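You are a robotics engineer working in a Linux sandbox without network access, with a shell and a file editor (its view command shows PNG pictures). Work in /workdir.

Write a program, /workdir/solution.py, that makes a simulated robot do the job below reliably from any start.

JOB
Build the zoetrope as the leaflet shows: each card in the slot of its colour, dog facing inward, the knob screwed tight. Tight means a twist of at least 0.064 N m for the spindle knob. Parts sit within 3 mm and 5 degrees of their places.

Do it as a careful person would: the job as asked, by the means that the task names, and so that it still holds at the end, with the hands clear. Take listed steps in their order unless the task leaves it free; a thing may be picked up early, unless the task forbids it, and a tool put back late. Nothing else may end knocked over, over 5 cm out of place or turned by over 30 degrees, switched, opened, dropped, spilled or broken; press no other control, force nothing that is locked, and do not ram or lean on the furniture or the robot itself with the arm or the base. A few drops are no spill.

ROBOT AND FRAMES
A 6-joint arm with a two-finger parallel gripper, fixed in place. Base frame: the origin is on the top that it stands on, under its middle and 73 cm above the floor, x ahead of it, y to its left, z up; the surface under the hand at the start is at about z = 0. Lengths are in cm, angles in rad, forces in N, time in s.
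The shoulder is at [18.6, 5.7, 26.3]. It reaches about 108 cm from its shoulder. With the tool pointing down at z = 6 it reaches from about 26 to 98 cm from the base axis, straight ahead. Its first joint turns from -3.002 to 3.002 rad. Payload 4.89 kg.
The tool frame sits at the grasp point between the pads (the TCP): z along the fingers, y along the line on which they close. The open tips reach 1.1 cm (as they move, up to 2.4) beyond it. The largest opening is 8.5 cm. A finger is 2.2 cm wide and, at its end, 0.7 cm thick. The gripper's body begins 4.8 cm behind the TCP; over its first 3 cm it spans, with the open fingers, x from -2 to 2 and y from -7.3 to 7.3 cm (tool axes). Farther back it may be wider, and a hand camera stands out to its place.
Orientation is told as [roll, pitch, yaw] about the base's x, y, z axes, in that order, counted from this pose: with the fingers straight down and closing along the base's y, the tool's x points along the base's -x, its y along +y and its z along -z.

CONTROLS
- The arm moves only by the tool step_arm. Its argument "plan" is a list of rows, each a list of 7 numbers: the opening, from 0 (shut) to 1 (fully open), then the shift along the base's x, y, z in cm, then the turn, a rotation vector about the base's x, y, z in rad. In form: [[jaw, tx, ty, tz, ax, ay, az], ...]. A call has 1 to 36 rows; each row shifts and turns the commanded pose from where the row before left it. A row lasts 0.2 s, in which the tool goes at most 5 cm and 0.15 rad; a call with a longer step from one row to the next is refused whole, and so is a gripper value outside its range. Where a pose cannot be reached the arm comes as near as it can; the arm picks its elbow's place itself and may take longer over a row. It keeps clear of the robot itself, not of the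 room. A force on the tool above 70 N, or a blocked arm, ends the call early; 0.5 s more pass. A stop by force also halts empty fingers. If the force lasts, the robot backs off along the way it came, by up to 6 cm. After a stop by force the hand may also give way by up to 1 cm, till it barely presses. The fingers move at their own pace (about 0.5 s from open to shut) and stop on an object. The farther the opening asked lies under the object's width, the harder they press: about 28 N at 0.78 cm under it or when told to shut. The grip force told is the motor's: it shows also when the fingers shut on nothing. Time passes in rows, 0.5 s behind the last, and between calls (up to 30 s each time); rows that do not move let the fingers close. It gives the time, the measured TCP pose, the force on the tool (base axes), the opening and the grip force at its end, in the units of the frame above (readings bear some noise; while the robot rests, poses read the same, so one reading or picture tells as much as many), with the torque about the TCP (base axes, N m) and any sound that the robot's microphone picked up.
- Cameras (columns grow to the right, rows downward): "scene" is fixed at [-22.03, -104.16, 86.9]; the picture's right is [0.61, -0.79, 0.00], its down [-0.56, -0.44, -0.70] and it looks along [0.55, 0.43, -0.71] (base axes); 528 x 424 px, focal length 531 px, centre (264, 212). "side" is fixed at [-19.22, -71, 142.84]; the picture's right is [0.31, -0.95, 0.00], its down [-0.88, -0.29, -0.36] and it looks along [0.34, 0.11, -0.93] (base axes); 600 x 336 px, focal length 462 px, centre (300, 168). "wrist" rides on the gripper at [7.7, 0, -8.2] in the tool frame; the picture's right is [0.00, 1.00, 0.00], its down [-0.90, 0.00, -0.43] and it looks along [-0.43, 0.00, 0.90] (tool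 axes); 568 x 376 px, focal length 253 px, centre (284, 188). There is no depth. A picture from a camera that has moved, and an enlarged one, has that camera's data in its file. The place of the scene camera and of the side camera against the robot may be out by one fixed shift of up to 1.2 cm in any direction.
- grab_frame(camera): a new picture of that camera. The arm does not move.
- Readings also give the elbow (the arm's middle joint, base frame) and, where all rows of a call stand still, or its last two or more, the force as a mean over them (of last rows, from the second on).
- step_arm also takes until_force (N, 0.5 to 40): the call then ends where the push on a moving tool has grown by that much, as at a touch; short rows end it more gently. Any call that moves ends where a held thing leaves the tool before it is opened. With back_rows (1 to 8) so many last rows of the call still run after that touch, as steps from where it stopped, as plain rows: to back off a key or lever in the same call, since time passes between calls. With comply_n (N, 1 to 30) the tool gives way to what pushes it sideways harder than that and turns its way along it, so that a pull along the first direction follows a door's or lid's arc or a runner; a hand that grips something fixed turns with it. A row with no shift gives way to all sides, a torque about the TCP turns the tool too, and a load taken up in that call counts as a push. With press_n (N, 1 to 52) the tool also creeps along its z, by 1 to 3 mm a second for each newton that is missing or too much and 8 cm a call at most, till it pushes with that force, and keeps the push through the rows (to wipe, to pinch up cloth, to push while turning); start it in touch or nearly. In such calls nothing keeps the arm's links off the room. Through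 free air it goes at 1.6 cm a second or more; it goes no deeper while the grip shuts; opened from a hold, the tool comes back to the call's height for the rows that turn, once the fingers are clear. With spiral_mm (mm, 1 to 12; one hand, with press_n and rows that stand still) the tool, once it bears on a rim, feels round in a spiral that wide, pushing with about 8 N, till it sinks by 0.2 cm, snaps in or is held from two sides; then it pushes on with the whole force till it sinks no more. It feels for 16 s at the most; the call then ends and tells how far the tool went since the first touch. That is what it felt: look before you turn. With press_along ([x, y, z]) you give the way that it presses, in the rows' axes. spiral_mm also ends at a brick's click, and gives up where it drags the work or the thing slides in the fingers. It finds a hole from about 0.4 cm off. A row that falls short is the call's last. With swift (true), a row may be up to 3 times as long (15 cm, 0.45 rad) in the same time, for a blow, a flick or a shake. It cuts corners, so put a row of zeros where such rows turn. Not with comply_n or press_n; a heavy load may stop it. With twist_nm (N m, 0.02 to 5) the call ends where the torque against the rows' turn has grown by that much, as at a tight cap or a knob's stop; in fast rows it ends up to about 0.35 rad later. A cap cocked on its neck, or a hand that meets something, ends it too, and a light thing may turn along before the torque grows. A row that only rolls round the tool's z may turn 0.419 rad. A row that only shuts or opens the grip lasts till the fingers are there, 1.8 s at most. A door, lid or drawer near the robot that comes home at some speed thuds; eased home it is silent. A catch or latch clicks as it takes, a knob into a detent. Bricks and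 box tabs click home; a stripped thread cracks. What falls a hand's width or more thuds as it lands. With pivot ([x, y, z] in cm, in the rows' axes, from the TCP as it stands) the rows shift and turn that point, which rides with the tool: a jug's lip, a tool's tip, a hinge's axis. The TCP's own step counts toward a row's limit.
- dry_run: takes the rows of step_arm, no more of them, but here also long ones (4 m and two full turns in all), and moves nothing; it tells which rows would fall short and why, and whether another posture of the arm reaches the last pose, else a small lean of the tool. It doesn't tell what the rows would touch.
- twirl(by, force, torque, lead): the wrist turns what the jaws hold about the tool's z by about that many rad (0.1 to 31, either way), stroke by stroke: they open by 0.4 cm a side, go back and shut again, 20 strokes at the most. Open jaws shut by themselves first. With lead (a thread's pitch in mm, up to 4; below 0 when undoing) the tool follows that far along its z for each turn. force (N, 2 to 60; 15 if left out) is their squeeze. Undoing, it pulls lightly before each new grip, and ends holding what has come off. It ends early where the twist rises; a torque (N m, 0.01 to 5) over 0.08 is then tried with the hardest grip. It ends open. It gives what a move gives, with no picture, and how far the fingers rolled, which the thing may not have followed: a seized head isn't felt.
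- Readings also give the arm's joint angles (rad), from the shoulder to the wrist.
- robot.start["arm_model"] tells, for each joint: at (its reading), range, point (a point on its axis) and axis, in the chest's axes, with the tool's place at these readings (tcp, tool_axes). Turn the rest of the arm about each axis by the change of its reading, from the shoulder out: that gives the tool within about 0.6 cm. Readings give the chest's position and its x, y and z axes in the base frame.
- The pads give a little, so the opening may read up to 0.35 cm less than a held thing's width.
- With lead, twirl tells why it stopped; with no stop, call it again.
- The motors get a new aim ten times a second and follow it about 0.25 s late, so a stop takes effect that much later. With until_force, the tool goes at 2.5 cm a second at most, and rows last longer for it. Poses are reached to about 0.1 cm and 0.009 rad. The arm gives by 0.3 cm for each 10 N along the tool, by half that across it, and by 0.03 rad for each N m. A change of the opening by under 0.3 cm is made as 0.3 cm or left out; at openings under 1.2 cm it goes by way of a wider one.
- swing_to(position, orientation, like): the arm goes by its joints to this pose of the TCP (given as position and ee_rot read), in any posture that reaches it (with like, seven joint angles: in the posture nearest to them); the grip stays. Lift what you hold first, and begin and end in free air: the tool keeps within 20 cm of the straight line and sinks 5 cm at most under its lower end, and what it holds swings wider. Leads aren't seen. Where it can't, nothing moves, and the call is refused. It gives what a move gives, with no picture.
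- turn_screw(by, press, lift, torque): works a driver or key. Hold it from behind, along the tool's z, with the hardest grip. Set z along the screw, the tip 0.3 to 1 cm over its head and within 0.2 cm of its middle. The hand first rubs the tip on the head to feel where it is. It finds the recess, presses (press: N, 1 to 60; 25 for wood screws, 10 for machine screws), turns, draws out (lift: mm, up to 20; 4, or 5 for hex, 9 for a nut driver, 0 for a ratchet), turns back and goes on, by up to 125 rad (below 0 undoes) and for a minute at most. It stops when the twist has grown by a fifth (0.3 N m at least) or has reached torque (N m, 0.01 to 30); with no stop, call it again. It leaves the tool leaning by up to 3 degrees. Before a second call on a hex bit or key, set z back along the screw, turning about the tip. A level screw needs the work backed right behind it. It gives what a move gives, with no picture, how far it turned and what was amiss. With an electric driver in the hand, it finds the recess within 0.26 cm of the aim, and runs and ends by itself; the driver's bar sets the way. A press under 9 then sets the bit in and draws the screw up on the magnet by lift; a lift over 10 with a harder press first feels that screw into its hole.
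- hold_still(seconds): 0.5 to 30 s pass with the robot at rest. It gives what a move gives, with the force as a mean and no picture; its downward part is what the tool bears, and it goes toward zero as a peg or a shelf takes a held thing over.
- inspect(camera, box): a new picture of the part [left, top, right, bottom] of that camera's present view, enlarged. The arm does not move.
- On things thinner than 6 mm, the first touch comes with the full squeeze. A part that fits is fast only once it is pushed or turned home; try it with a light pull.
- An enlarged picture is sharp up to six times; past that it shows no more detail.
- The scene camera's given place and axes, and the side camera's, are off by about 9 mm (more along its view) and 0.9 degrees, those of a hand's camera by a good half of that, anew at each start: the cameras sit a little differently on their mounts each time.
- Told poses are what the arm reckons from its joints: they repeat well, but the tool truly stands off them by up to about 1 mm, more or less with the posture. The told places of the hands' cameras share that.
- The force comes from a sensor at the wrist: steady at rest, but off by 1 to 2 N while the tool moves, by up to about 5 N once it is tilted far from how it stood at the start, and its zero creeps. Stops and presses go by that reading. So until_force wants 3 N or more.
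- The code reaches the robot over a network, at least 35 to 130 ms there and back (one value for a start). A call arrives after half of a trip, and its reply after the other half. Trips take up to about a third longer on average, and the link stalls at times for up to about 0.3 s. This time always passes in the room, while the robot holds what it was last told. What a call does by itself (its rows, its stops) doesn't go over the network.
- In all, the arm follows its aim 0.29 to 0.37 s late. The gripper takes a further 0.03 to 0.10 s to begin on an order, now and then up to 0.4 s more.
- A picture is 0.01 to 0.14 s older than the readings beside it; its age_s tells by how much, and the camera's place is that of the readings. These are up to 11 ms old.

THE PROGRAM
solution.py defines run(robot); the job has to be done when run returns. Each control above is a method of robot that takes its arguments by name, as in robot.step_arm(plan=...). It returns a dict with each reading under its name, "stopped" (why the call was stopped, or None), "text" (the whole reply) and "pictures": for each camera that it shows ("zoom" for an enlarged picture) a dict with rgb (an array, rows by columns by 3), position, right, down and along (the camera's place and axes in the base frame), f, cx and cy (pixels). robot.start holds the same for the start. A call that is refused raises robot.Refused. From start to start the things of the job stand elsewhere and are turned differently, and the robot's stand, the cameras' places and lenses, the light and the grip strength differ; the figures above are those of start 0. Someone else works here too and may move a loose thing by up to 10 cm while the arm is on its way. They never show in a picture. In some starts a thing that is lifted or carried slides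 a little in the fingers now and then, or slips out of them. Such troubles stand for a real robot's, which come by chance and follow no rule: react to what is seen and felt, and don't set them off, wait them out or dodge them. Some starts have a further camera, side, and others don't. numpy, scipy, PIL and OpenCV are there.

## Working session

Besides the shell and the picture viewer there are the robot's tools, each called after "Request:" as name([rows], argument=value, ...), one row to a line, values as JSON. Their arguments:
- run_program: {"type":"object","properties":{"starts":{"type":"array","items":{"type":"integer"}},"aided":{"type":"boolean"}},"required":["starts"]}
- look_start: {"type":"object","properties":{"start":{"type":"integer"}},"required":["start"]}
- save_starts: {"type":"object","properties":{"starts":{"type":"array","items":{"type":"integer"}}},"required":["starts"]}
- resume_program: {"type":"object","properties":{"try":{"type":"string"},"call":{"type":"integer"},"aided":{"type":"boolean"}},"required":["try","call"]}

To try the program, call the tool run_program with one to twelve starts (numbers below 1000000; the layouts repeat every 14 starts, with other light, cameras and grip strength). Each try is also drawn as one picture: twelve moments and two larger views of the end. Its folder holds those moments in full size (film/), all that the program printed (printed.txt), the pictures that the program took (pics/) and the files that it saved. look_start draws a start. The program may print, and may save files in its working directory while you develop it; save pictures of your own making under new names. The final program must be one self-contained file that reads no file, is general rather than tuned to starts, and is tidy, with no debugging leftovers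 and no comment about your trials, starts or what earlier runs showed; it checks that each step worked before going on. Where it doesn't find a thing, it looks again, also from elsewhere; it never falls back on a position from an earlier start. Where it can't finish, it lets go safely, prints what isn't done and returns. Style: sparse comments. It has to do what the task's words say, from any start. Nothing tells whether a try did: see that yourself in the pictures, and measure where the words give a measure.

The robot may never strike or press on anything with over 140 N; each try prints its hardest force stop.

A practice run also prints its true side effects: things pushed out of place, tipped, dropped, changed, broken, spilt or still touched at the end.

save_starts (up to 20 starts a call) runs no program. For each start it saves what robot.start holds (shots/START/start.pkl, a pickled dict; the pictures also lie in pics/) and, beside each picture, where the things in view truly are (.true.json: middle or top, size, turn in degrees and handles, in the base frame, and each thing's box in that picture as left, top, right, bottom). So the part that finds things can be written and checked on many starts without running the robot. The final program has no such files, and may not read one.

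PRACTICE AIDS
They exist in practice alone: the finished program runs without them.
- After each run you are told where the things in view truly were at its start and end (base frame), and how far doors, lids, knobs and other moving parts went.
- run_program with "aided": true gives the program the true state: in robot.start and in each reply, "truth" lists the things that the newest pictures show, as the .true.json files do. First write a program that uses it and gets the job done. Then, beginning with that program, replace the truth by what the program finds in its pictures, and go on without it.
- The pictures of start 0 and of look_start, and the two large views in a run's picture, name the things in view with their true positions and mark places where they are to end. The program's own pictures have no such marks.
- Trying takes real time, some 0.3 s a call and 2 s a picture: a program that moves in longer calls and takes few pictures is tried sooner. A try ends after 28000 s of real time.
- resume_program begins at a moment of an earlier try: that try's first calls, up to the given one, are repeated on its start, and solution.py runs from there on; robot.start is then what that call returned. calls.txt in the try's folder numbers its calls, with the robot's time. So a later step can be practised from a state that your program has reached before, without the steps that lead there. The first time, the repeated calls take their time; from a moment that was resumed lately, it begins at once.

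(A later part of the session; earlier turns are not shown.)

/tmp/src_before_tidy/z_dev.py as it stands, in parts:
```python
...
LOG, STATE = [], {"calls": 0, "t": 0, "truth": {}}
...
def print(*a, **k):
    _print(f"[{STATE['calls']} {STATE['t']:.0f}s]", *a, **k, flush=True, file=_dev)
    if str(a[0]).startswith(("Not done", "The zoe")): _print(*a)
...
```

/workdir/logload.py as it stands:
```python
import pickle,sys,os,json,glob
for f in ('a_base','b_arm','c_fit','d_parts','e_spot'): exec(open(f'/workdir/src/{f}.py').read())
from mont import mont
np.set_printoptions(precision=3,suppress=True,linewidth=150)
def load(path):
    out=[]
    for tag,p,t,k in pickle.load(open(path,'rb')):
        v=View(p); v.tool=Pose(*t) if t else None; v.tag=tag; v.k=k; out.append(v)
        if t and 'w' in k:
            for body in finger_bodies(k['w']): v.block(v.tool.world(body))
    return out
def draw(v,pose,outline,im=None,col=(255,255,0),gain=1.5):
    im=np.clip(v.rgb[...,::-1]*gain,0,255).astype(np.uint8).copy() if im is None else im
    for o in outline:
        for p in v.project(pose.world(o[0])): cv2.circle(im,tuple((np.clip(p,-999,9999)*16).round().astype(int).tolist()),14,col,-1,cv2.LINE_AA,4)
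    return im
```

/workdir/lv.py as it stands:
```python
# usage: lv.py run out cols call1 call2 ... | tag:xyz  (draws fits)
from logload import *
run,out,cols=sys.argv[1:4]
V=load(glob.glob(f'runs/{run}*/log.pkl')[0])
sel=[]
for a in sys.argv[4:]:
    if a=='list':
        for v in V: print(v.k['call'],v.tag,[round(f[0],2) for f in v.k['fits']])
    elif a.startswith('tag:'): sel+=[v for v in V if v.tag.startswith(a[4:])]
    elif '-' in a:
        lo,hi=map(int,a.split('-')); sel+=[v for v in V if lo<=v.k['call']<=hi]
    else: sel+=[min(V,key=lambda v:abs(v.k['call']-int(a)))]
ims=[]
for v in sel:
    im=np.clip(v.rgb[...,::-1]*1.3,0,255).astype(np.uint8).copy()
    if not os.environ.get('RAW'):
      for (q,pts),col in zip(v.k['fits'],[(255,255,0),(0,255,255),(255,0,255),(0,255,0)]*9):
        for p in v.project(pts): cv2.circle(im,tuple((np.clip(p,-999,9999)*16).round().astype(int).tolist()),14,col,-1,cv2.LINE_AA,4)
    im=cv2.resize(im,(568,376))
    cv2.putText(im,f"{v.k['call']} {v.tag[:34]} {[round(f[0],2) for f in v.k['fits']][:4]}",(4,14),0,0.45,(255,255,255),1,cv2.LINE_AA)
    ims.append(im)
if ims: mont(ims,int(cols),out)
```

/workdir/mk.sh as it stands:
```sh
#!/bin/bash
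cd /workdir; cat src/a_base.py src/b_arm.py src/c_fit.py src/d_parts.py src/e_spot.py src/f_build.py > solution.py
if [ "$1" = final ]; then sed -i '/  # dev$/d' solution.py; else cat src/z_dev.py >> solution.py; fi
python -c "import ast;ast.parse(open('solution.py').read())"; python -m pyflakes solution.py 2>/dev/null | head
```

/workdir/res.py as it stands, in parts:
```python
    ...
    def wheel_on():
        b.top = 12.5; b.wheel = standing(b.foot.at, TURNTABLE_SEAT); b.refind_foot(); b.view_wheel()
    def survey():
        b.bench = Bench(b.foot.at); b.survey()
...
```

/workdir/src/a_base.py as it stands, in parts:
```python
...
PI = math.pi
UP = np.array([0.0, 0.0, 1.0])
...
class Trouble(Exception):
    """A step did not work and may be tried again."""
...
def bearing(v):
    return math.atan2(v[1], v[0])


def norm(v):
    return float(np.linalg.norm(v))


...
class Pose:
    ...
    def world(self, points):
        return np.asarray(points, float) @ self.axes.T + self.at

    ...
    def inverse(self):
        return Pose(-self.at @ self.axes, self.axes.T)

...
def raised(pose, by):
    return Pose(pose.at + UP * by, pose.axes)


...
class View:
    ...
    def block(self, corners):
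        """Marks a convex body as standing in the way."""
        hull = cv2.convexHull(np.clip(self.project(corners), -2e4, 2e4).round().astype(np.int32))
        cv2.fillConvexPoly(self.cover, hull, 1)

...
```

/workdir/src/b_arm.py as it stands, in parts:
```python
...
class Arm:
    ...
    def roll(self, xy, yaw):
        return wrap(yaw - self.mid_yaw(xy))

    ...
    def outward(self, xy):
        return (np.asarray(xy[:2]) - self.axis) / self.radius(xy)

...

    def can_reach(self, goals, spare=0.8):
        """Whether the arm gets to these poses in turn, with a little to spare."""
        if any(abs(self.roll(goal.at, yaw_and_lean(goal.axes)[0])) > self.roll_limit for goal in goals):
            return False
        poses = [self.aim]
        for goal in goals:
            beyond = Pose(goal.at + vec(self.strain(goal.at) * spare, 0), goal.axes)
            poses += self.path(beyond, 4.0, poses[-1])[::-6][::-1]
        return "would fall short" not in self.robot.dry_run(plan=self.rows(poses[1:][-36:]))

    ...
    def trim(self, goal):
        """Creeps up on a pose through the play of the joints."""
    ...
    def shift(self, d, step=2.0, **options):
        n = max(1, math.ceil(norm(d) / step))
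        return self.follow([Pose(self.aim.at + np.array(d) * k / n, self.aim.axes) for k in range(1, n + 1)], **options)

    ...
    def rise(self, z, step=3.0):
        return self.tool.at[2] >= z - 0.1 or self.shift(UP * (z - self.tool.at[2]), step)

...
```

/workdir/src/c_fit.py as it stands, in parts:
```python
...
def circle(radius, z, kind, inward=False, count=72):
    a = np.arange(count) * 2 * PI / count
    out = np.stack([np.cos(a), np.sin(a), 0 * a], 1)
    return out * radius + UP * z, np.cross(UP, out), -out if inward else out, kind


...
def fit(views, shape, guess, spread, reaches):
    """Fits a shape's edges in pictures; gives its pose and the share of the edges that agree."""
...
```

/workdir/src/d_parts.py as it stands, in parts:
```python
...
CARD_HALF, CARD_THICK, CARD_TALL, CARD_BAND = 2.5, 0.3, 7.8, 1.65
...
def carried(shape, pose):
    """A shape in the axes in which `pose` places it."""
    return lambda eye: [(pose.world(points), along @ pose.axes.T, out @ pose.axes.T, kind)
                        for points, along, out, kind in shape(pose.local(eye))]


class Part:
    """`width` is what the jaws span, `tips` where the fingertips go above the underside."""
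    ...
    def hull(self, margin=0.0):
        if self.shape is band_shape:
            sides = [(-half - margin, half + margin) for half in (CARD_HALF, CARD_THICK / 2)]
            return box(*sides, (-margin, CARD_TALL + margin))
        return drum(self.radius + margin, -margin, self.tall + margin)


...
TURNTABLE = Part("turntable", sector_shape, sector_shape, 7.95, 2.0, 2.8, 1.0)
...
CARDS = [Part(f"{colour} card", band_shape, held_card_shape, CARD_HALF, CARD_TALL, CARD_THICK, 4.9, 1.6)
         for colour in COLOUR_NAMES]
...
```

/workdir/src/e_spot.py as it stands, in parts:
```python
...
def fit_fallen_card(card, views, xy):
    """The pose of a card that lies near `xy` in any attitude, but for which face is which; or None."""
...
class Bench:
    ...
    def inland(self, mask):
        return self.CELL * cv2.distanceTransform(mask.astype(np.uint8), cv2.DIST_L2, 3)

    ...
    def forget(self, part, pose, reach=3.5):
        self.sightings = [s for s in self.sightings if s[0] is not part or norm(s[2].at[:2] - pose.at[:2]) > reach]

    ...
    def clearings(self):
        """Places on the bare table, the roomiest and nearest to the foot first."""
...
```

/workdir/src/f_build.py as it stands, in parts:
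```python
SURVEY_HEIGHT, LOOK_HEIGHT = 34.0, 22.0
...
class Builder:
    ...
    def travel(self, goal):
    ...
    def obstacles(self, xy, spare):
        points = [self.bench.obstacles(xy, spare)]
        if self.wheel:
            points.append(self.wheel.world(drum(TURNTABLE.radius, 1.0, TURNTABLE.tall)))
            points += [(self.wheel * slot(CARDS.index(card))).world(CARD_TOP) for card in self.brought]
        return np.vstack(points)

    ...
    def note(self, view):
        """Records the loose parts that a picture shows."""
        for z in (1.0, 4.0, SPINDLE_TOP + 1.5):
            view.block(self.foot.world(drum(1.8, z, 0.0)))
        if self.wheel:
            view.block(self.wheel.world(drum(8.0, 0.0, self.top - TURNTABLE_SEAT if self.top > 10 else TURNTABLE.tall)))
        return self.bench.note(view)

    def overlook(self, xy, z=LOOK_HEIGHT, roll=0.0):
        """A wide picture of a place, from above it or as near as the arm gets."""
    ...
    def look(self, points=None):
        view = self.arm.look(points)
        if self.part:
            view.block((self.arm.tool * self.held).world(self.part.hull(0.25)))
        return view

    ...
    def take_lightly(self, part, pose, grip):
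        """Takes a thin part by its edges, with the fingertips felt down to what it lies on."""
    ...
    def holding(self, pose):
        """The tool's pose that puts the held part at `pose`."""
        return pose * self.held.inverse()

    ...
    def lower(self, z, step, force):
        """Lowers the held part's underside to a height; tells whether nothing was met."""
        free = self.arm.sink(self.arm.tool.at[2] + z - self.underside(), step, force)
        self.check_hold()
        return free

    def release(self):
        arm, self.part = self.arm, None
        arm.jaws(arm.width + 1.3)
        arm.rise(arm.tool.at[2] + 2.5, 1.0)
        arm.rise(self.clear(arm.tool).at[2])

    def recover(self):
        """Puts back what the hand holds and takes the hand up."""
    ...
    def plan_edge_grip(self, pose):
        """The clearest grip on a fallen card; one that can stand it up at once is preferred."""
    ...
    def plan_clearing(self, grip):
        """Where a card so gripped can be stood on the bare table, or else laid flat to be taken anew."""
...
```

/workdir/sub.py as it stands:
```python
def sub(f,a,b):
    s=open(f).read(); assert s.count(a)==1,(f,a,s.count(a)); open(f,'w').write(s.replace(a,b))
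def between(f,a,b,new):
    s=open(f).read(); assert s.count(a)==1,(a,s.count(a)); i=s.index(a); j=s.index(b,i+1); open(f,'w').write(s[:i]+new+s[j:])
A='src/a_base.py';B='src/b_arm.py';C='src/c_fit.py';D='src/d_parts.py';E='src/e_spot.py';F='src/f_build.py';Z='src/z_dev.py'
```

View /tmp/a.png

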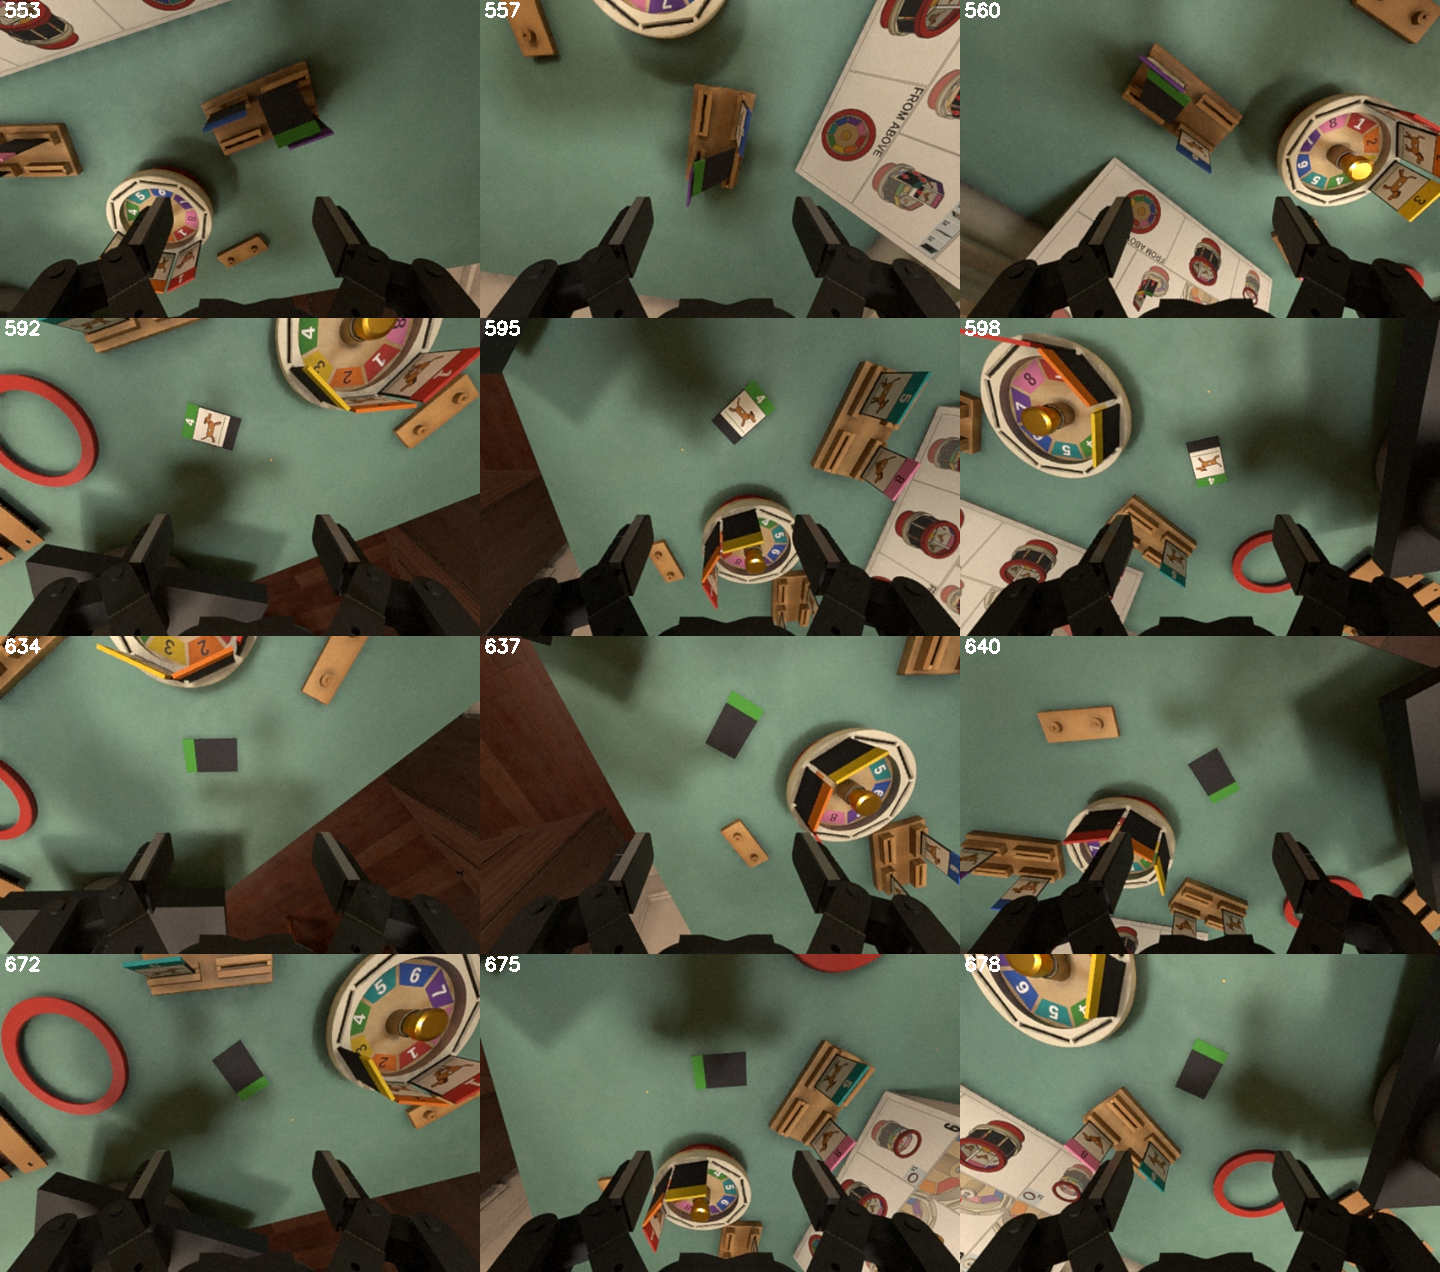

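View /tmp/b.png

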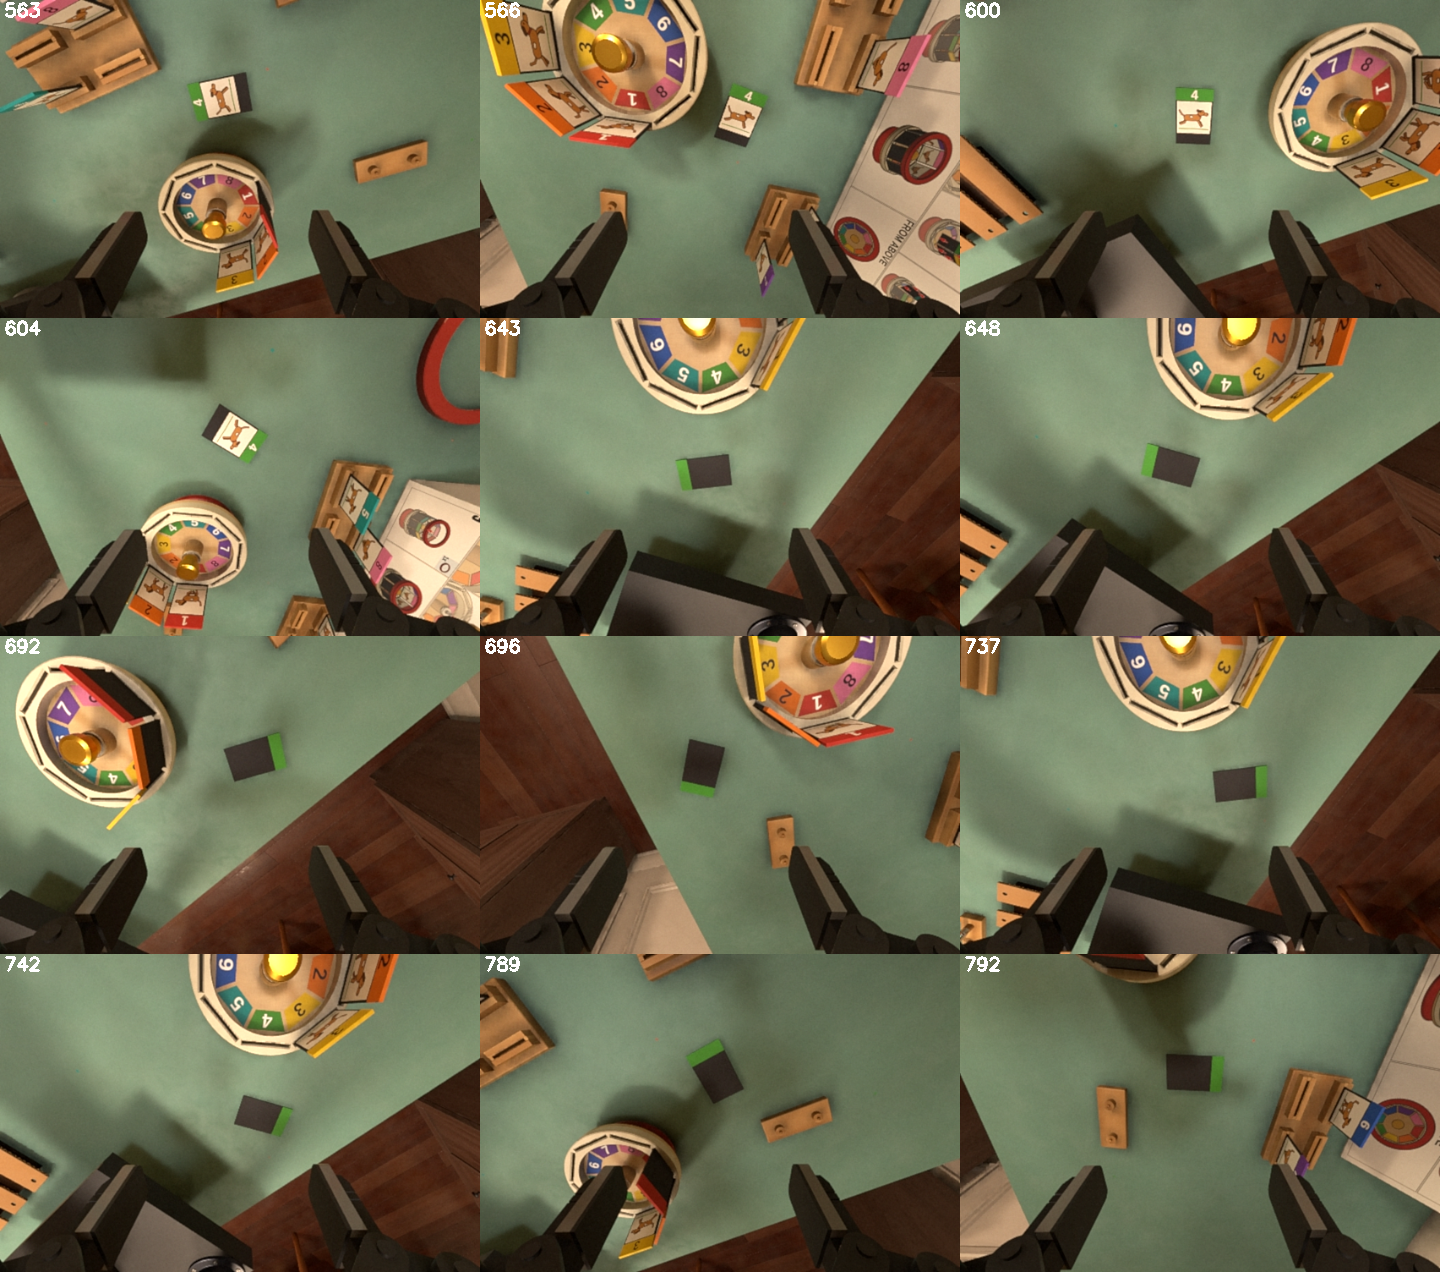

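```bash
cd /workdir; sed -n '586,600p' runs/043_start100/calls.txt | tr '\n' ';'; python res.py 044_start100 'wheel_on(); survey(); card = CARDS[3]; b.brought = set(CARDS[:3])
edgewise = Part(card.name, band_shape, None, CARD_HALF, CARD_TALL, 2 * CARD_HALF, CARD_TALL - 2.4)
xy = np.array([38., -8., 0])
def tr(tag, pose):
    v = arm.look(pose.world(card.hull(1.0)))
    t = min([t for t in STATE["last"] if t["name"] == "picture card"], key=lambda t: norm(t["centre"] - pose.world(UP * 3.9)))
    band = Pose(UP * (CARD_BAND / 2 - CARD_TALL))
    p, q = fit([v], carried(card_shape, band), pose * band.inverse(), [0.1] * 3 + [0.05] * 3, (0.5, 0.3, 0.15, 0.1)); p = p * band
    LOG[-1][3]["held"] = (pose.at, pose.axes)
    print("NOTE", tag, "truth-mine", pose.local(t["centre"]) - UP * 3.9, "tilt", t["tilt"], "my up", np.degrees(pose.axes[2]), "fit up", np.degrees(p.axes[2]), round(q, 2), "F", arm.force, arm.width, arm.reply["finger_force"])
for i in range(5):
    views = [b.overlook(xy, LOOK_HEIGHT, roll) for roll in (-2.1, 0.0, 2.1)]
    for v in views: v.block(b.wheel.world(TURNTABLE.hull()))
    pose = fit_fallen_card(card, views, xy); tr("found", pose)
    if pose.axes[2, 2] > 0.997: break
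    for v in views: b.note(v)
    b.bench.forget(card, pose, 66); b.tried = []
    grip = b.plan_edge_grip(pose); place = b.plan_clearing(pose.inverse() * grip)
    print("NOTE card in tool", grip.axes.T @ pose.axes[:, 2])
    b.take_lightly(edgewise, pose, grip); tr("lifted", arm.tool * b.held)
    b.travel(raised(b.holding(place), 2.0)); arm.trim(raised(b.holding(place), 1.0)); tr("above", arm.tool * b.held)
    b.lower(-0.6, 0.08, 3.0); tr("down", arm.tool * b.held)
    p = arm.tool * b.held; b.part = None
    arm.jaws(arm.width + 1.3); tr("open", p)
    arm.rise(arm.tool.at[2] + 2.5, 1.0); tr("up", p)
    xy = place.at'
```

```text
586 933.6 s dry_run;587 933.8 s dry_run;588 934.0 s dry_run;589 939.4 s step_arm;590 944.6 s step_arm;591 945.8 s step_arm;592 947.0 s step_arm;593 948.1 s step_arm;594 949.3 s step_arm;595 950.5 s step_arm;596 951.7 s step_arm;597 954.3 s step_arm;598 958.0 s step_arm;599 959.0 s step_arm;600 960.6 s step_arm;
```

Request:
resume_program(try="043_start100", call=592, aided=true)

```text
start 100: the program ran to its end; ended at 1138 s after 121 calls; force stops 0; side effects: none; picture: runs/045_start100/film.png
truly, at the start (base frame, cm): zoetrope foot middle [51.8, -19.1, 4.1], turned -39.0 degrees; picture card middle [49.6, -0.8, 5.5], turned -59.0 degrees; picture card middle [68.0, -24.5, 5.5], turned -39.0 degrees; picture card middle [49.8, 8.6, 5.5], turned -59.0 degrees; picture card middle [77.4, -25.7, 5.5], turned -39.0 degrees; picture card middle [45.5, 6.1, 5.5], turned -59.0 degrees; picture card middle [71.1, -20.6, 5.5], turned -39.0 degrees; picture card middle [74.2, -29.6, 5.5], turned -39.0 degrees; picture card middle [53.9, 1.8, 5.5], turned -59.0 degrees; slotted turntable middle [90.3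, -39.2, 1.4], turned 166.0 degrees; rim ring middle [29.2, 17.0, 0.7], turned 136.0 degrees; bearing collar middle [57.4, -5.3, 0.9], turned -129.0 degrees; nylon washer middle [44.4, -35.2, 2.3], turned 154.0 degrees; nylon washer middle [49.4, -37.6, 2.3], turned 154.0 degrees; spindle knob middle [63.8, -13.0, 1.2], turned 37.0 degrees; card rack middle [49.7, 3.9, 1.5], turned -59.0 degrees
truly, at the end (base frame, cm): zoetrope foot middle [51.8, -19.2, 4.1], turned -44.0 degrees; picture card middle [49.0, -25.4, 8.6], turned 156.0 degrees; picture card middle [45.4, -21.7, 8.5], turned 111.0 degrees; picture card middle [45.6, -16.4, 8.6], turned 66.0 degrees; picture card middle [35.7, -13.2, 3.9], turned 0.0 degrees; picture card middle [45.5, 6.1, 5.5], turned -60.0 degrees; picture card middle [71.2, -20.7, 5.5], turned -40.0 degrees; picture card middle [74.0, -29.8, 5.5], turned -40.0 degrees; picture card middle [53.9, 1.7, 5.5], turned -60.0 degrees; slotted turntable middle [51.8, -19.2, 5.5], turned 156.0 degrees; rim ring middle [29.2, 17.0, 0.7], turned 136.0 degrees; bearing collar middle [51.8, -19.2, 2.9], turned 69.0 degrees; nylon washer middle [51.8, -19.2, 7.1], turned 158.0 degrees; nylon washer middle [51.8, -19.2, 4.0], turned 150.0 degrees; spindle knob middle [51.8, -19.2, 8.5], turned 133.0 degrees; card rack middle [49.7, 3.9, 1.5], turned -60.0 degrees
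```

```bash
cd /workdir; grep -E "NOTE|clearing|edge grip|Trace|Error|lower|!" runs/045_start100/dev.txt | cut -c1-220; python lv.py 045_start100 /tmp/a.png 3 tag:tr
```

```text
[32 989s] NOTE found truth-mine [ 0.05 -0.1   0.07] tilt 90 my up [ -0.  -57.3   0. ] fit up [ -1.36 -57.28  -0.21] 1.0 F [ 0.1  0.  -0.8] 8.53 0.1
[34 989s]    edge grip [ 34.84 -22.37   2.11] [-0.  0. -1.] [-0.   -2.01  1.7 ]
[36 989s]    clearing [ 61.84 -35.05   0.15] [-0. -1.  0.] (-1.0471975511965979, array([-0.,  0.]))
[36 989s] NOTE card in tool [-1.  0. -0.]
[46 1013s]    ! ['stopped in row 14: the force on the tool changed by as much as was ask'] [34.88, -22.39, 1.89] F [0.2, 0.4, 0.3] w 6.01
[53 1022s] NOTE lifted truth-mine [ 0.   -0.01  0.1 ] tilt 90 my up [ -0.  -57.3   0. ] fit up [ -0.11 -57.3    0.11] 0.81 F [ 0.3  0.4 -0.9] 5.0 16.4
[62 1042s] NOTE above truth-mine [-0.08 -0.07  0.08] tilt 90 my up [  0.12 -57.3   -0.11] fit up [ -0.05 -57.3   -0.03] 0.82 F [ 0.   0.2 -0.9] 5.0 17.2
[63 1046s]    ! ['stopped in row 15: the force on the tool changed by as much as was ask'] [62.71, -36.47, 2.17] F [-0.2, 0.2, -0.1] w 5.0
[63 1046s]      lower -0.6 False 0.13 [-0.2  0.2 -0.1]
[64 1046s] NOTE down truth-mine [-0.01 -0.05  0.12] tilt 90 my up [ -0.06 -57.3    0.23] fit up [ -0.26 -57.29   0.25] 0.88 F [-0.2  0.2 -0.1] 5.0 16.7
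[66 1048s] NOTE open truth-mine [-0.01 -0.05  0.12] tilt 90 my up [ -0.06 -57.3    0.23] fit up [  0.09 -57.3    0.04] 0.88 F [-0.2  0.2 -0.5] 6.34 0.1
[68 1049s] NOTE up truth-mine [-0.01 -0.05  0.12] tilt 90 my up [ -0.06 -57.3    0.23] fit up [  0.03 -57.3    0.22] 0.87 F [ 0.   0.1 -0.6] 6.34 0.0
[79 1064s] NOTE found truth-mine [0.   0.02 0.03] tilt 90 my up [-0.  57.3 -0. ] fit up [-1.67 57.27 -0.45] 0.94 F [-0.2  0.1 -1. ] 8.53 0.0
[80 1064s]    edge grip [ 65.56 -41.33   2.28] [-0.36  0.61 -0.71] [-0.    2.1   7.21]
[83 1064s]    clearing [ 35.59 -13.23  -0.  ] [-0. -0.  1.] (-1.5707963267948968, array([ 0.  , -0.79]))
[83 1064s] NOTE card in tool [-0.71 -0.   -0.71]
[93 1091s]    ! ['stopped in row 17: the force on the tool changed by as much as was ask'] [65.52, -41.32, 2.14] F [-0.6, -0.7, 1.5] w 6.05
[100 1101s] NOTE lifted truth-mine [ 0.01 -0.04  0.01] tilt 90 my up [ 0.   57.3   0.11] fit up [ 0.07 57.29 -0.54] 0.91 F [-0.5 -0.7 -0.3] 5.0 16.6
[104 1114s] NOTE above truth-mine [ 0.04  0.01 -0.02] tilt 0 my up [-0.03 -0.01 57.3 ] fit up [ 0.44  0.61 57.29] 0.93 F [-0.5  0.5 -1.9] 5.0 16.7
[105 1118s]    ! ['stopped in row 14: the force on the tool changed by as much as was ask'] [35.62, -11.11, 7.41] F [-0.8, 0.8, -2.3] w 5.0
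[105 1118s]      lower -0.6 False 0.07 [-0.8  0.8 -2.3]
[106 1118s] NOTE down truth-mine [ 0.07  0.04 -0.07] tilt 1 my up [-0.03 -0.01 57.3 ] fit up [ 0.41  1.14 57.28] 0.94 F [-0.8  0.8 -2.3] 5.0 16.4
[108 1120s] NOTE open truth-mine [ 0.07 -0.06 -0.07] tilt 1 my up [-0.03 -0.01 57.3 ] fit up [ 0.02  0.89 57.29] 0.94 F [-0.8  0.5 -1.9] 6.34 0.0
[110 1121s] NOTE up truth-mine [ 0.07  0.04 -0.07] tilt 0 my up [-0.03 -0.01 57.3 ] fit up [-0.05 -0.77 57.29] 0.87 F [-0.5  0.6 -2.5] 6.34 0.0
[121 1136s] NOTE found truth-mine [ 0.09  0.06 -0.02] tilt 0 my up [-0.  -0.  57.3] fit up [ 1.58  3.06 57.19] 0.64 F [ 0.3  0.3 -0.8] 8.53 0.1
```

View /tmp/a.png

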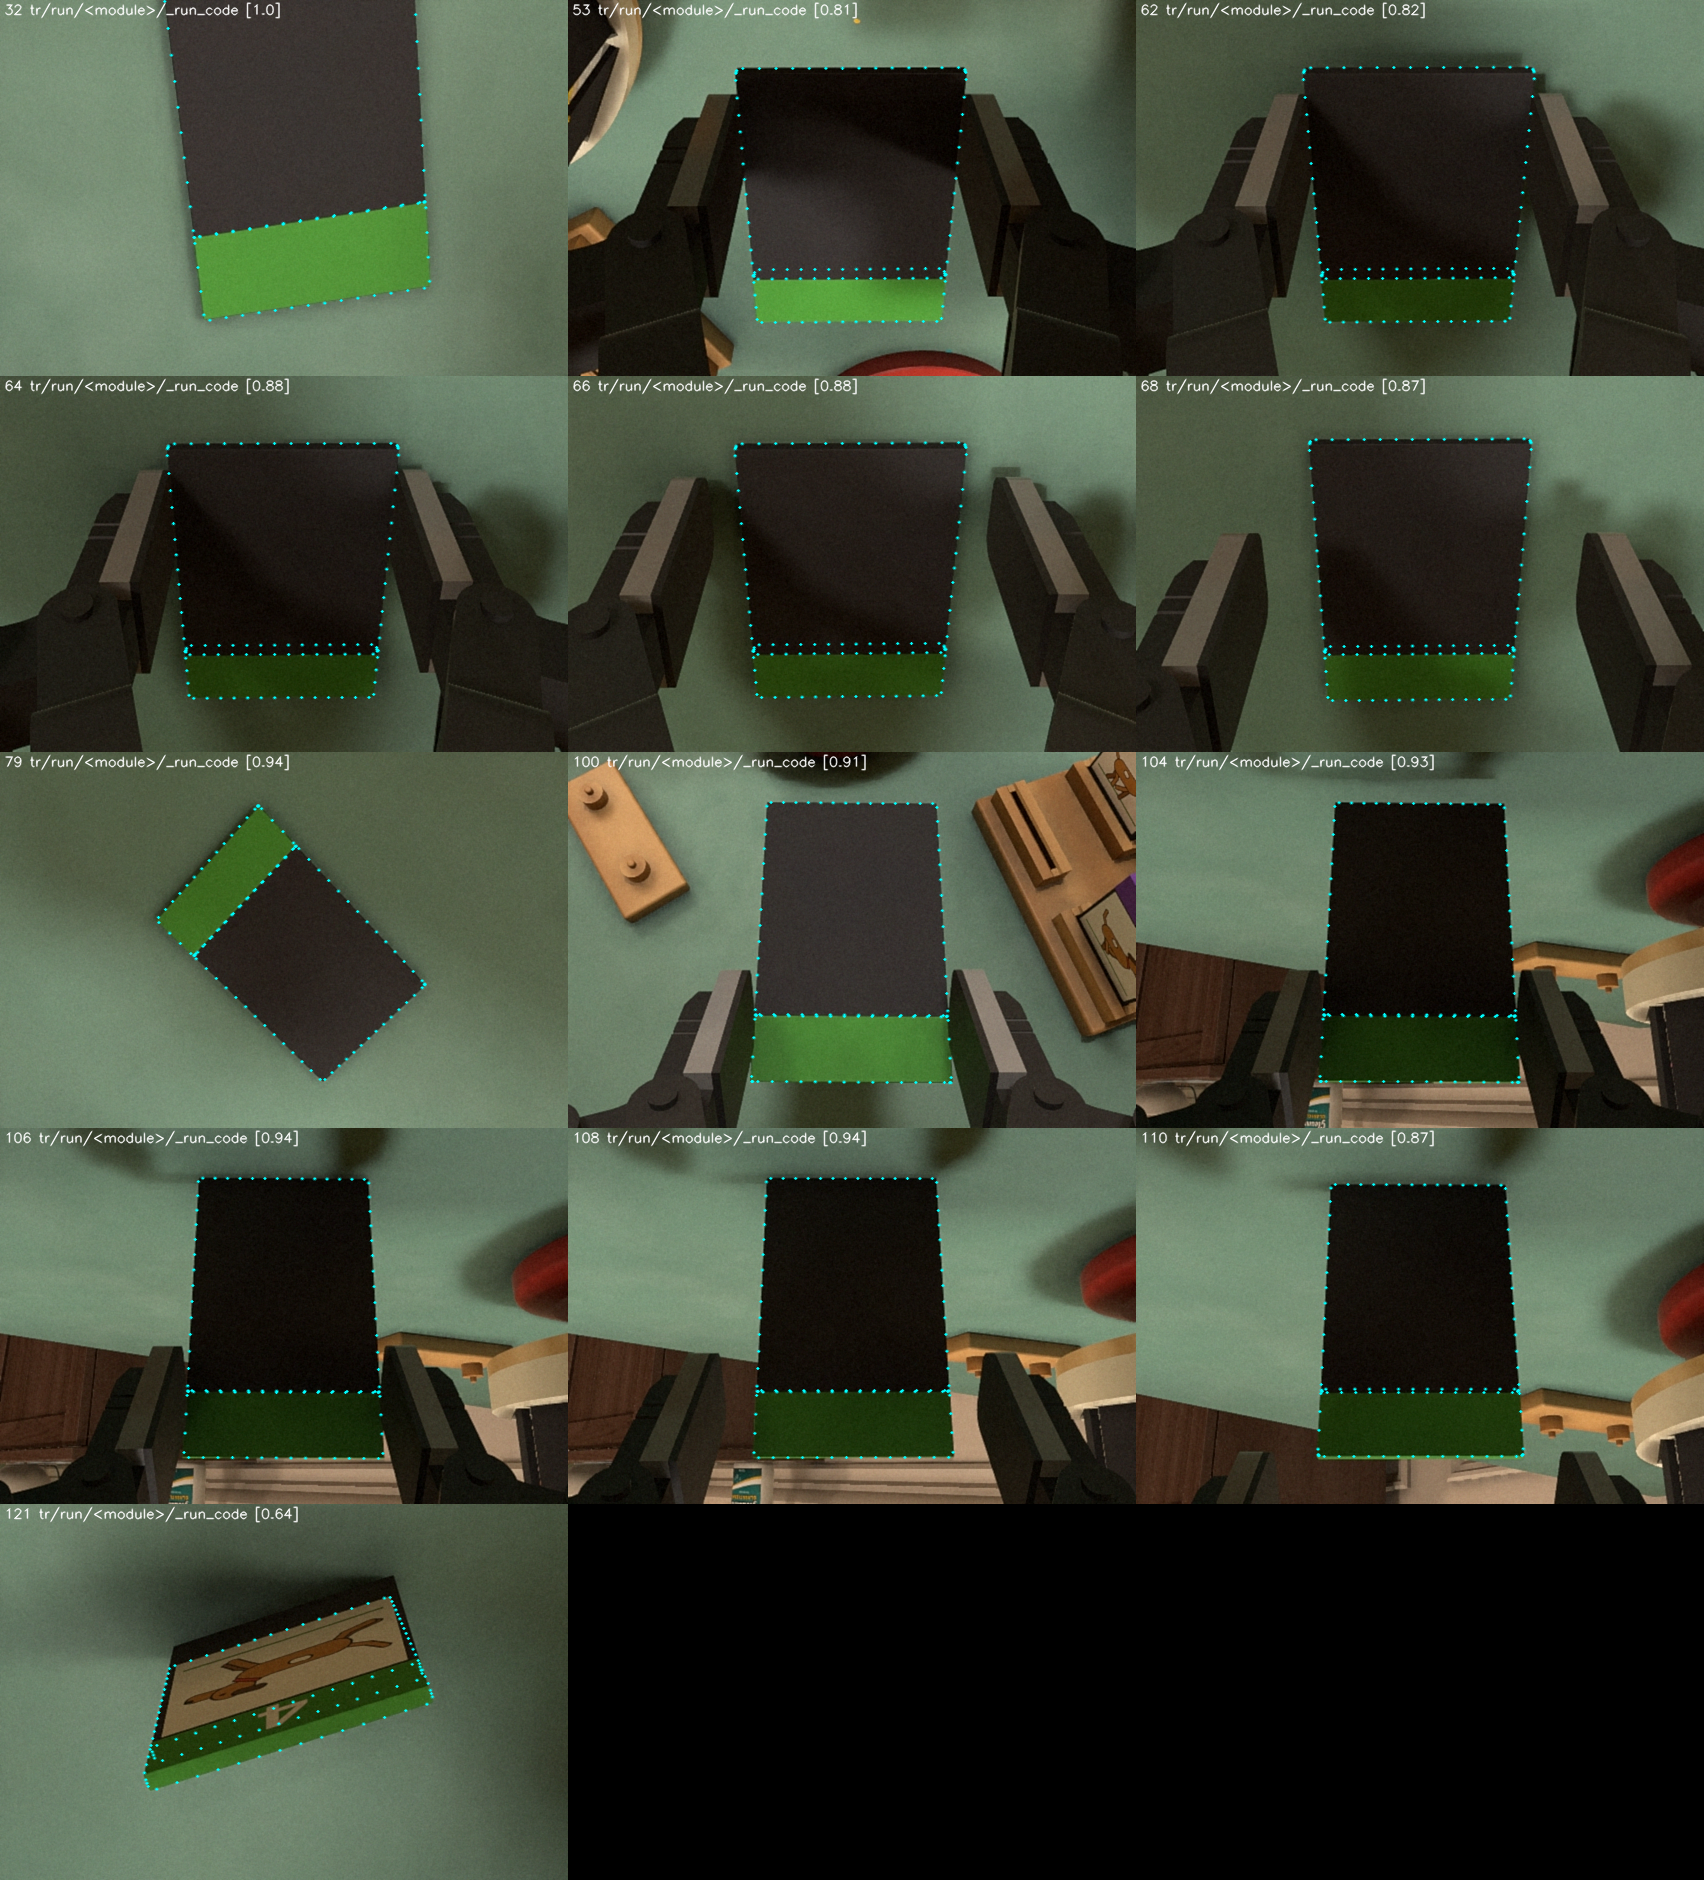

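```bash
cd /workdir; python res.py 044_start100 'wheel_on(); survey(); card = CARDS[3]; b.brought = set(CARDS[:3])
xy = np.array([36., -24., 0])
views = [b.overlook(xy, LOOK_HEIGHT, roll) for roll in (-2.1, 0.0, 2.1)]
for v in views: v.block(b.wheel.world(TURNTABLE.hull()))
pose = fit_fallen_card(card, views, xy)
for v in views: b.note(v)
b.bench.forget(card, pose, 66)
hand, obstacles = hand_points(6.0), b.obstacles(pose.world(UP * CARD_TALL / 2), 5.5)
for g in edge_grips(pose, PI / 4):
    print("NOTE", g.at, g.axes[:, 2], "roll", arm.roll(g.at, yaw_and_lean(g.axes)[0]), "crowd", crowding(g, hand, obstacles), arm.can_reach([g]), arm.can_reach([b.clear(g)]), arm.radius(g.at))
    print("NOTE", robot.dry_run(plan=arm.rows(arm.path(g, 4.0)[::-3][::-1][-36:])))
pickle.dump((b.bench.bare, b.bench.cells, obstacles, b.bench.walls), open("bench.pkl", "wb"))
print("NOTE axis", arm.axis)'
```

```text
(no output)
```

Request:
resume_program(try="043_start100", call=592, aided=true)

```text
start 100: the program ran to its end; ended at 994 s after 35 calls; force stops 0; side effects: none; picture: runs/046_start100/film.png
truly, at the start (base frame, cm): zoetrope foot middle [51.8, -19.1, 4.1], turned -39.0 degrees; picture card middle [49.6, -0.8, 5.5], turned -59.0 degrees; picture card middle [68.0, -24.5, 5.5], turned -39.0 degrees; picture card middle [49.8, 8.6, 5.5], turned -59.0 degrees; picture card middle [77.4, -25.7, 5.5], turned -39.0 degrees; picture card middle [45.5, 6.1, 5.5], turned -59.0 degrees; picture card middle [71.1, -20.6, 5.5], turned -39.0 degrees; picture card middle [74.2, -29.6, 5.5], turned -39.0 degrees; picture card middle [53.9, 1.8, 5.5], turned -59.0 degrees; slotted turntable middle [90.3, -39.2, 1.4], turned 166.0 degrees; rim ring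 middle [29.2, 17.0, 0.7], turned 136.0 degrees; bearing collar middle [57.4, -5.3, 0.9], turned -129.0 degrees; nylon washer middle [44.4, -35.2, 2.3], turned 154.0 degrees; nylon washer middle [49.4, -37.6, 2.3], turned 154.0 degrees; spindle knob middle [63.8, -13.0, 1.2], turned 37.0 degrees; card rack middle [49.7, 3.9, 1.5], turned -59.0 degrees
truly, at the end (base frame, cm): zoetrope foot middle [51.8, -19.2, 4.1], turned -44.0 degrees; picture card middle [49.0, -25.4, 8.6], turned 156.0 degrees; picture card middle [45.4, -21.7, 8.5], turned 111.0 degrees; picture card middle [45.6, -16.4, 8.6], turned 66.0 degrees; picture card middle [34.9, -20.1, 0.2], turned 180.0 degrees; picture card middle [45.5, 6.1, 5.5], turned -60.0 degrees; picture card middle [71.2, -20.7, 5.5], turned -40.0 degrees; picture card middle [74.0, -29.8, 5.5], turned -40.0 degrees; picture card middle [53.9, 1.7, 5.5], turned -60.0 degrees; slotted turntable middle [51.8, -19.2, 5.5], turned 156.0 degrees; rim ring middle [29.2, 17.0, 0.7], turned 136.0 degrees; spindle knob middle [51.8, -19.2, 8.5], turned 133.0 degrees; peg block middle [46.9, -36.4, 1.3], turned -26.0 degrees; card rack middle [49.7, 3.9, 1.5], turned -60.0 degrees; card rack middle [72.7, -25.1, 1.5], turned -40.0 degrees
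```

```bash
cd /workdir; grep -E "NOTE|Trace|Error" -A2 runs/046_start100/dev.txt | cut -c1-420; python - <<'EOF'
import pickle,cv2,numpy as np
bare,cells,obs,walls=pickle.load(open('/workdir/runs/046_start100/bench.pkl','rb'))
im=cv2.cvtColor((bare*200).astype(np.uint8),cv2.COLOR_GRAY2BGR); im[...,2]=np.maximum(im[...,2],(walls*9).astype(np.uint8))
im=cv2.resize(im,None,fx=3,fy=3,interpolation=0)
p=((np.array([34.9,-20.1])-cells[0,0])/0.6*3).astype(int); cv2.circle(im,tuple(p.tolist()),27,(255,0,0),1)
cv2.imwrite('/tmp/a.png',im[::-1])
EOF
```

```text
[34 991s] NOTE [ 34.85 -16.82   2.28] [ 0.   -0.71 -0.71] roll 2.5112156127425376 crowd 0.0 False True 33.40752563457203
[35 991s] NOTE {'stopped': None, 'text': 'every row is in reach', 'every row is in reach': '', 'truth': [{'name': 'zoetrope foot', 'centre': [51.8, -19.2, 4.1], 'size': [12.8, 12.8, 8.2], 'yaw': -44.0, 'tilt': 0, 'foot_top_z': [0.0, 8.2]}, {'name': 'picture card', 'centre': [49.0, -25.4, 8.6], 'size': [5.0, 0.3, 7.8], 'yaw': 156.0, 'tilt': 0, 'foot_top_z': [4.6, 12.5]}, {'name': 'picture card', 'centre': [45.4, -21.7
[35 991s] NOTE axis [5.99 0.01]
```

View /tmp/a.png

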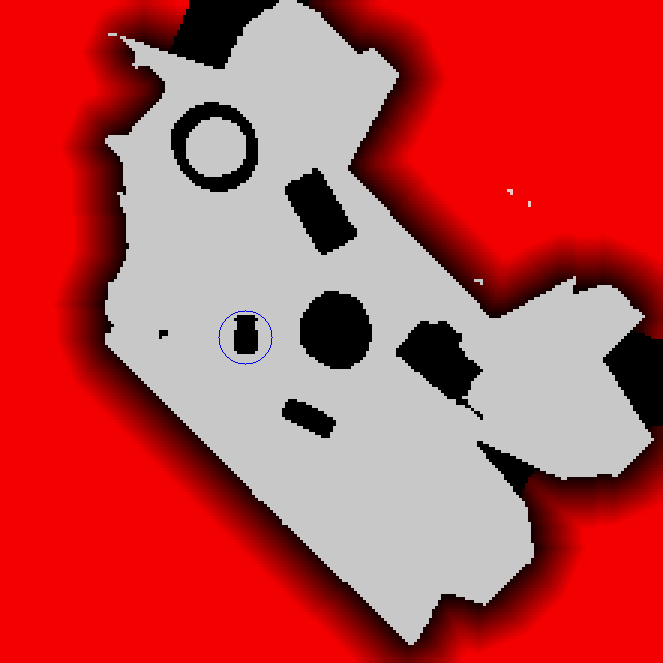

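```bash
cd /workdir; grep -n "def stand_up" -A 26 src/f_build.py; grep -n "def clearings" -A 9 src/e_spot.py; grep -n "def plan_clearing" -A 20 src/f_build.py
```

```text
603:    def stand_up(self, card):
604-        """Moves a stray card by its edges until it stands upright; gives its pose, or None."""
605-        arm = self.arm
606-        edgewise = Part(card.name, band_shape, None, CARD_HALF, CARD_TALL, 2 * CARD_HALF, CARD_TALL - 2.4)
607-        for _ in range(6):
608-            xy = self.stray.world(UP * CARD_TALL / 2)
609-            views = [self.overlook(xy, LOOK_HEIGHT, roll) for roll in (-2.1, 0.0, 2.1)]
610-            for view in views:
611-                view.block(self.wheel.world(TURNTABLE.hull()))
612-            pose = fit_fallen_card(card, views, xy)
613-            print("   fallen", pose and (pose.world(UP * 3.9), pose.axes[2]))  # dev
614-            if not pose or pose.axes[2, 2] > 0.997:
615-                return pose and standing(pose.at, pose.at[2], pose.yaw)
616-            for view in views:
617-                self.note(view)
618-            self.bench.forget(card, pose, self.bench.HALF)
619-            grip = self.plan_edge_grip(pose)
620-            place = self.plan_clearing(pose.inverse() * grip)
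621-            self.take_lightly(edgewise, pose, grip)
622-            self.travel(raised(self.holding(place), 2.0))
623-            arm.trim(raised(self.holding(place), 1.0))
624-            self.lower(-0.6, 0.08, 3.0)
625-            self.release()
626-            self.stray = place
627-        return None
628-
629-    def plan_edge_grip(self, pose):
352:    def clearings(self):
353-        """Places on the bare table, the roomiest and nearest to the foot first."""
354-        room = np.minimum(self.inland(self.bare), 11.0)
355-        merit = np.where(room > 5.5, room - 0.12 * np.linalg.norm(self.cells - self.middle, axis=-1), 0.0)
356-        while merit.max() > 0:
357-            xy = self.cells.reshape(-1, 2)[merit.argmax()]
358-            merit[np.linalg.norm(self.cells - xy, axis=-1) < 7] = 0.0
359-            yield xy
360-
361-    def obstacles(self, xy, spare):
641:    def plan_clearing(self, grip):
642-        """Where a card so gripped can be stood on the bare table, or else laid flat to be taken anew."""
643-        upright, hand = -grip.axes[2, 2] > 0.65, hand_points(2 * CARD_HALF + 1.0)
644-        toppled = turn([-math.copysign(PI / 2, grip.axes[1, 2]), 0.0, 0.0])
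645-        flat = Pose(UP * CARD_THICK / 2, toppled) * Pose(-UP * CARD_TALL / 2)
646-        in_front = (xy for xy in self.bench.clearings() if abs(bearing(self.arm.outward(xy))) < 1.75)
647-        for xy in itertools.islice(in_front, 8):
648-            obstacles, options = self.obstacles(xy, 0.0), []
649-            for yaw in np.arange(12) * PI / 6:
650-                place = standing(xy, 0.0, yaw) * (Pose([0.0, 0.0, 0.0]) if upright else flat)
651-                tools = [place * grip] + ([] if upright else list(edge_grips(place, PI / 4)))
652-                if self.headroom(tools) < 2 and min(clearance(tool, hand, obstacles) for tool in tools) > 1.5:
653-                    options.append((max(abs(self.arm.roll(xy, yaw_and_lean(tool.axes)[0])) for tool in tools), tools))
654-            chosen = self.choose(options)
655-            if chosen:
656-                return chosen[0] * grip.inverse()
657-        raise Trouble("there is no room to set a card down")
658-
659-    def plan_card(self, card, pose, place):
660-        """A grip on a card with which the arm can both take it and set it in."""
661-        for choices in self.leanings([(pose.at, pose.yaw), (pose.at, pose.yaw + PI)]):
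```

```bash
cd /workdir; python - <<'EOF'
from sub import *
between(E,"    def clearings(self):","    def obstacles(self, xy, spare):",'''    def clearings(self, handicaps):
        """Places on the bare table, the roomiest and nearest to the foot first."""
        room = np.minimum(self.inland(self.bare), 11.0)
        merit = room - 0.12 * np.linalg.norm(self.cells - self.middle, axis=-1) - handicaps
        merit[room < 5.5] = -np.inf
        while np.isfinite(merit.max()):
            xy = self.cells.reshape(-1, 2)[merit.argmax()]
            merit[np.linalg.norm(self.cells - xy, axis=-1) < 7] = -np.inf
            yield xy

''')
sub(B,'''    def can_reach(self''','''    def awkwardness(self, places):
        """How far places lie outside the zone that the arm reaches with ease."""
        x, y = np.moveaxis(places - self.axis, -1, 0)
        radius = np.hypot(x, y)
        return np.maximum(np.abs(radius - 60) - 16, 0) + radius * np.maximum(np.abs(np.arctan2(y, x)) - 1.42, 0)

    def can_reach(self''')
sub(F,'''        in_front = (xy for xy in self.bench.clearings() if abs(bearing(self.arm.outward(xy))) < 1.75)
        for xy in itertools.islice(in_front, 8):''','''        for xy in itertools.islice(self.bench.clearings(0.7 * self.arm.awkwardness(self.bench.cells)), 10):''')
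sub(F,'''            self.stray = place
        return None
''','''            self.stray = place
        raise Trouble(f"the {card.name} does not stand up")
''')
EOF
cat > h_stand.txt <<'EOF'
wheel_on(); survey(); card = CARDS[3]; b.brought = set(CARDS[:3]); STATE["extra"] = 3000
edgewise = Part(card.name, band_shape, None, CARD_HALF, CARD_TALL, 2 * CARD_HALF, CARD_TALL - 2.4)
xy = np.array(XY + (0,))
def tr(tag, pose):
    v = arm.look(pose.world(card.hull(1.0)))
    t = min([t for t in STATE["last"] if t["name"] == "picture card"], key=lambda t: norm(t["centre"] - pose.world(UP * 3.9)))
    band = Pose(UP * (0.6 - CARD_TALL))
    p, q = fit([v], carried(card_shape, band), pose * band.inverse(), [0.1, 0.05, 0.1, 0.05, 0.02, 0.02], (0.5, 0.3, 0.15, 0.1)); p = p * band
    print("NOTE", tag, "tilt", t["tilt"], "mine", np.degrees(pose.axes[2, :2]) if pose.axes[2, 2] > .5 else np.degrees(pose.axes[2, ::2]), "fit", np.degrees(p.axes[2, :2]) if pose.axes[2, 2] > .5 else np.degrees(p.axes[2, ::2]), round(q, 2), "F", arm.force, arm.reply["finger_force"])
for i in range(N):
    views = [b.overlook(xy, LOOK_HEIGHT, roll) for roll in (-2.1, 0.0, 2.1)]
    for v in views: v.block(b.wheel.world(TURNTABLE.hull()))
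    pose = fit_fallen_card(card, views, xy)
    print("NOTE found", pose.world(UP * 3.9), "STANDS" if pose.axes[2, 2] > 0.997 else "lies")
    if pose.axes[2, 2] > 0.997:
        arm.opening = 0.0; sg = (-1) ** i
        t = arm.pose(pose.world([0, -1.5 * sg, 0]), 9.0, arm.roll(pose.at, pose.yaw + (PI if abs(arm.roll(pose.at, pose.yaw)) > PI / 2 else 0)))
        b.travel(t); arm.shift(pose.axes[:, 1] * 2.5 * sg, 0.3); arm.rise(20)
        continue
    for v in views: b.note(v)
    b.bench.forget(card, pose, 66); b.tried = []
    grip = b.plan_edge_grip(pose); place = b.plan_clearing(pose.inverse() * grip)
    up = place.axes[2, 2] > 0.5
    print("NOTE card in tool", grip.axes.T @ pose.axes[:, 2], "place", place.at, "UP" if up else "flat")
    try:
        b.take_lightly(edgewise, pose, grip)
        b.travel(raised(b.holding(place), 2.0)); arm.trim(raised(b.holding(place), 1.0))
        if up: tr("above", arm.tool * b.held)
        b.lower(-0.6, 0.08, 3.0)
        if up: tr("down", arm.tool * b.held)
        b.release(); xy = place.world(UP * 3.9)
    except Trouble as e:
        print("NOTE trouble", e); b.recover()
EOF
python res.py 044_start100 "XY, N = (35., -20.), 20
$(cat h_stand.txt)"
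```

```text
(no output)
```

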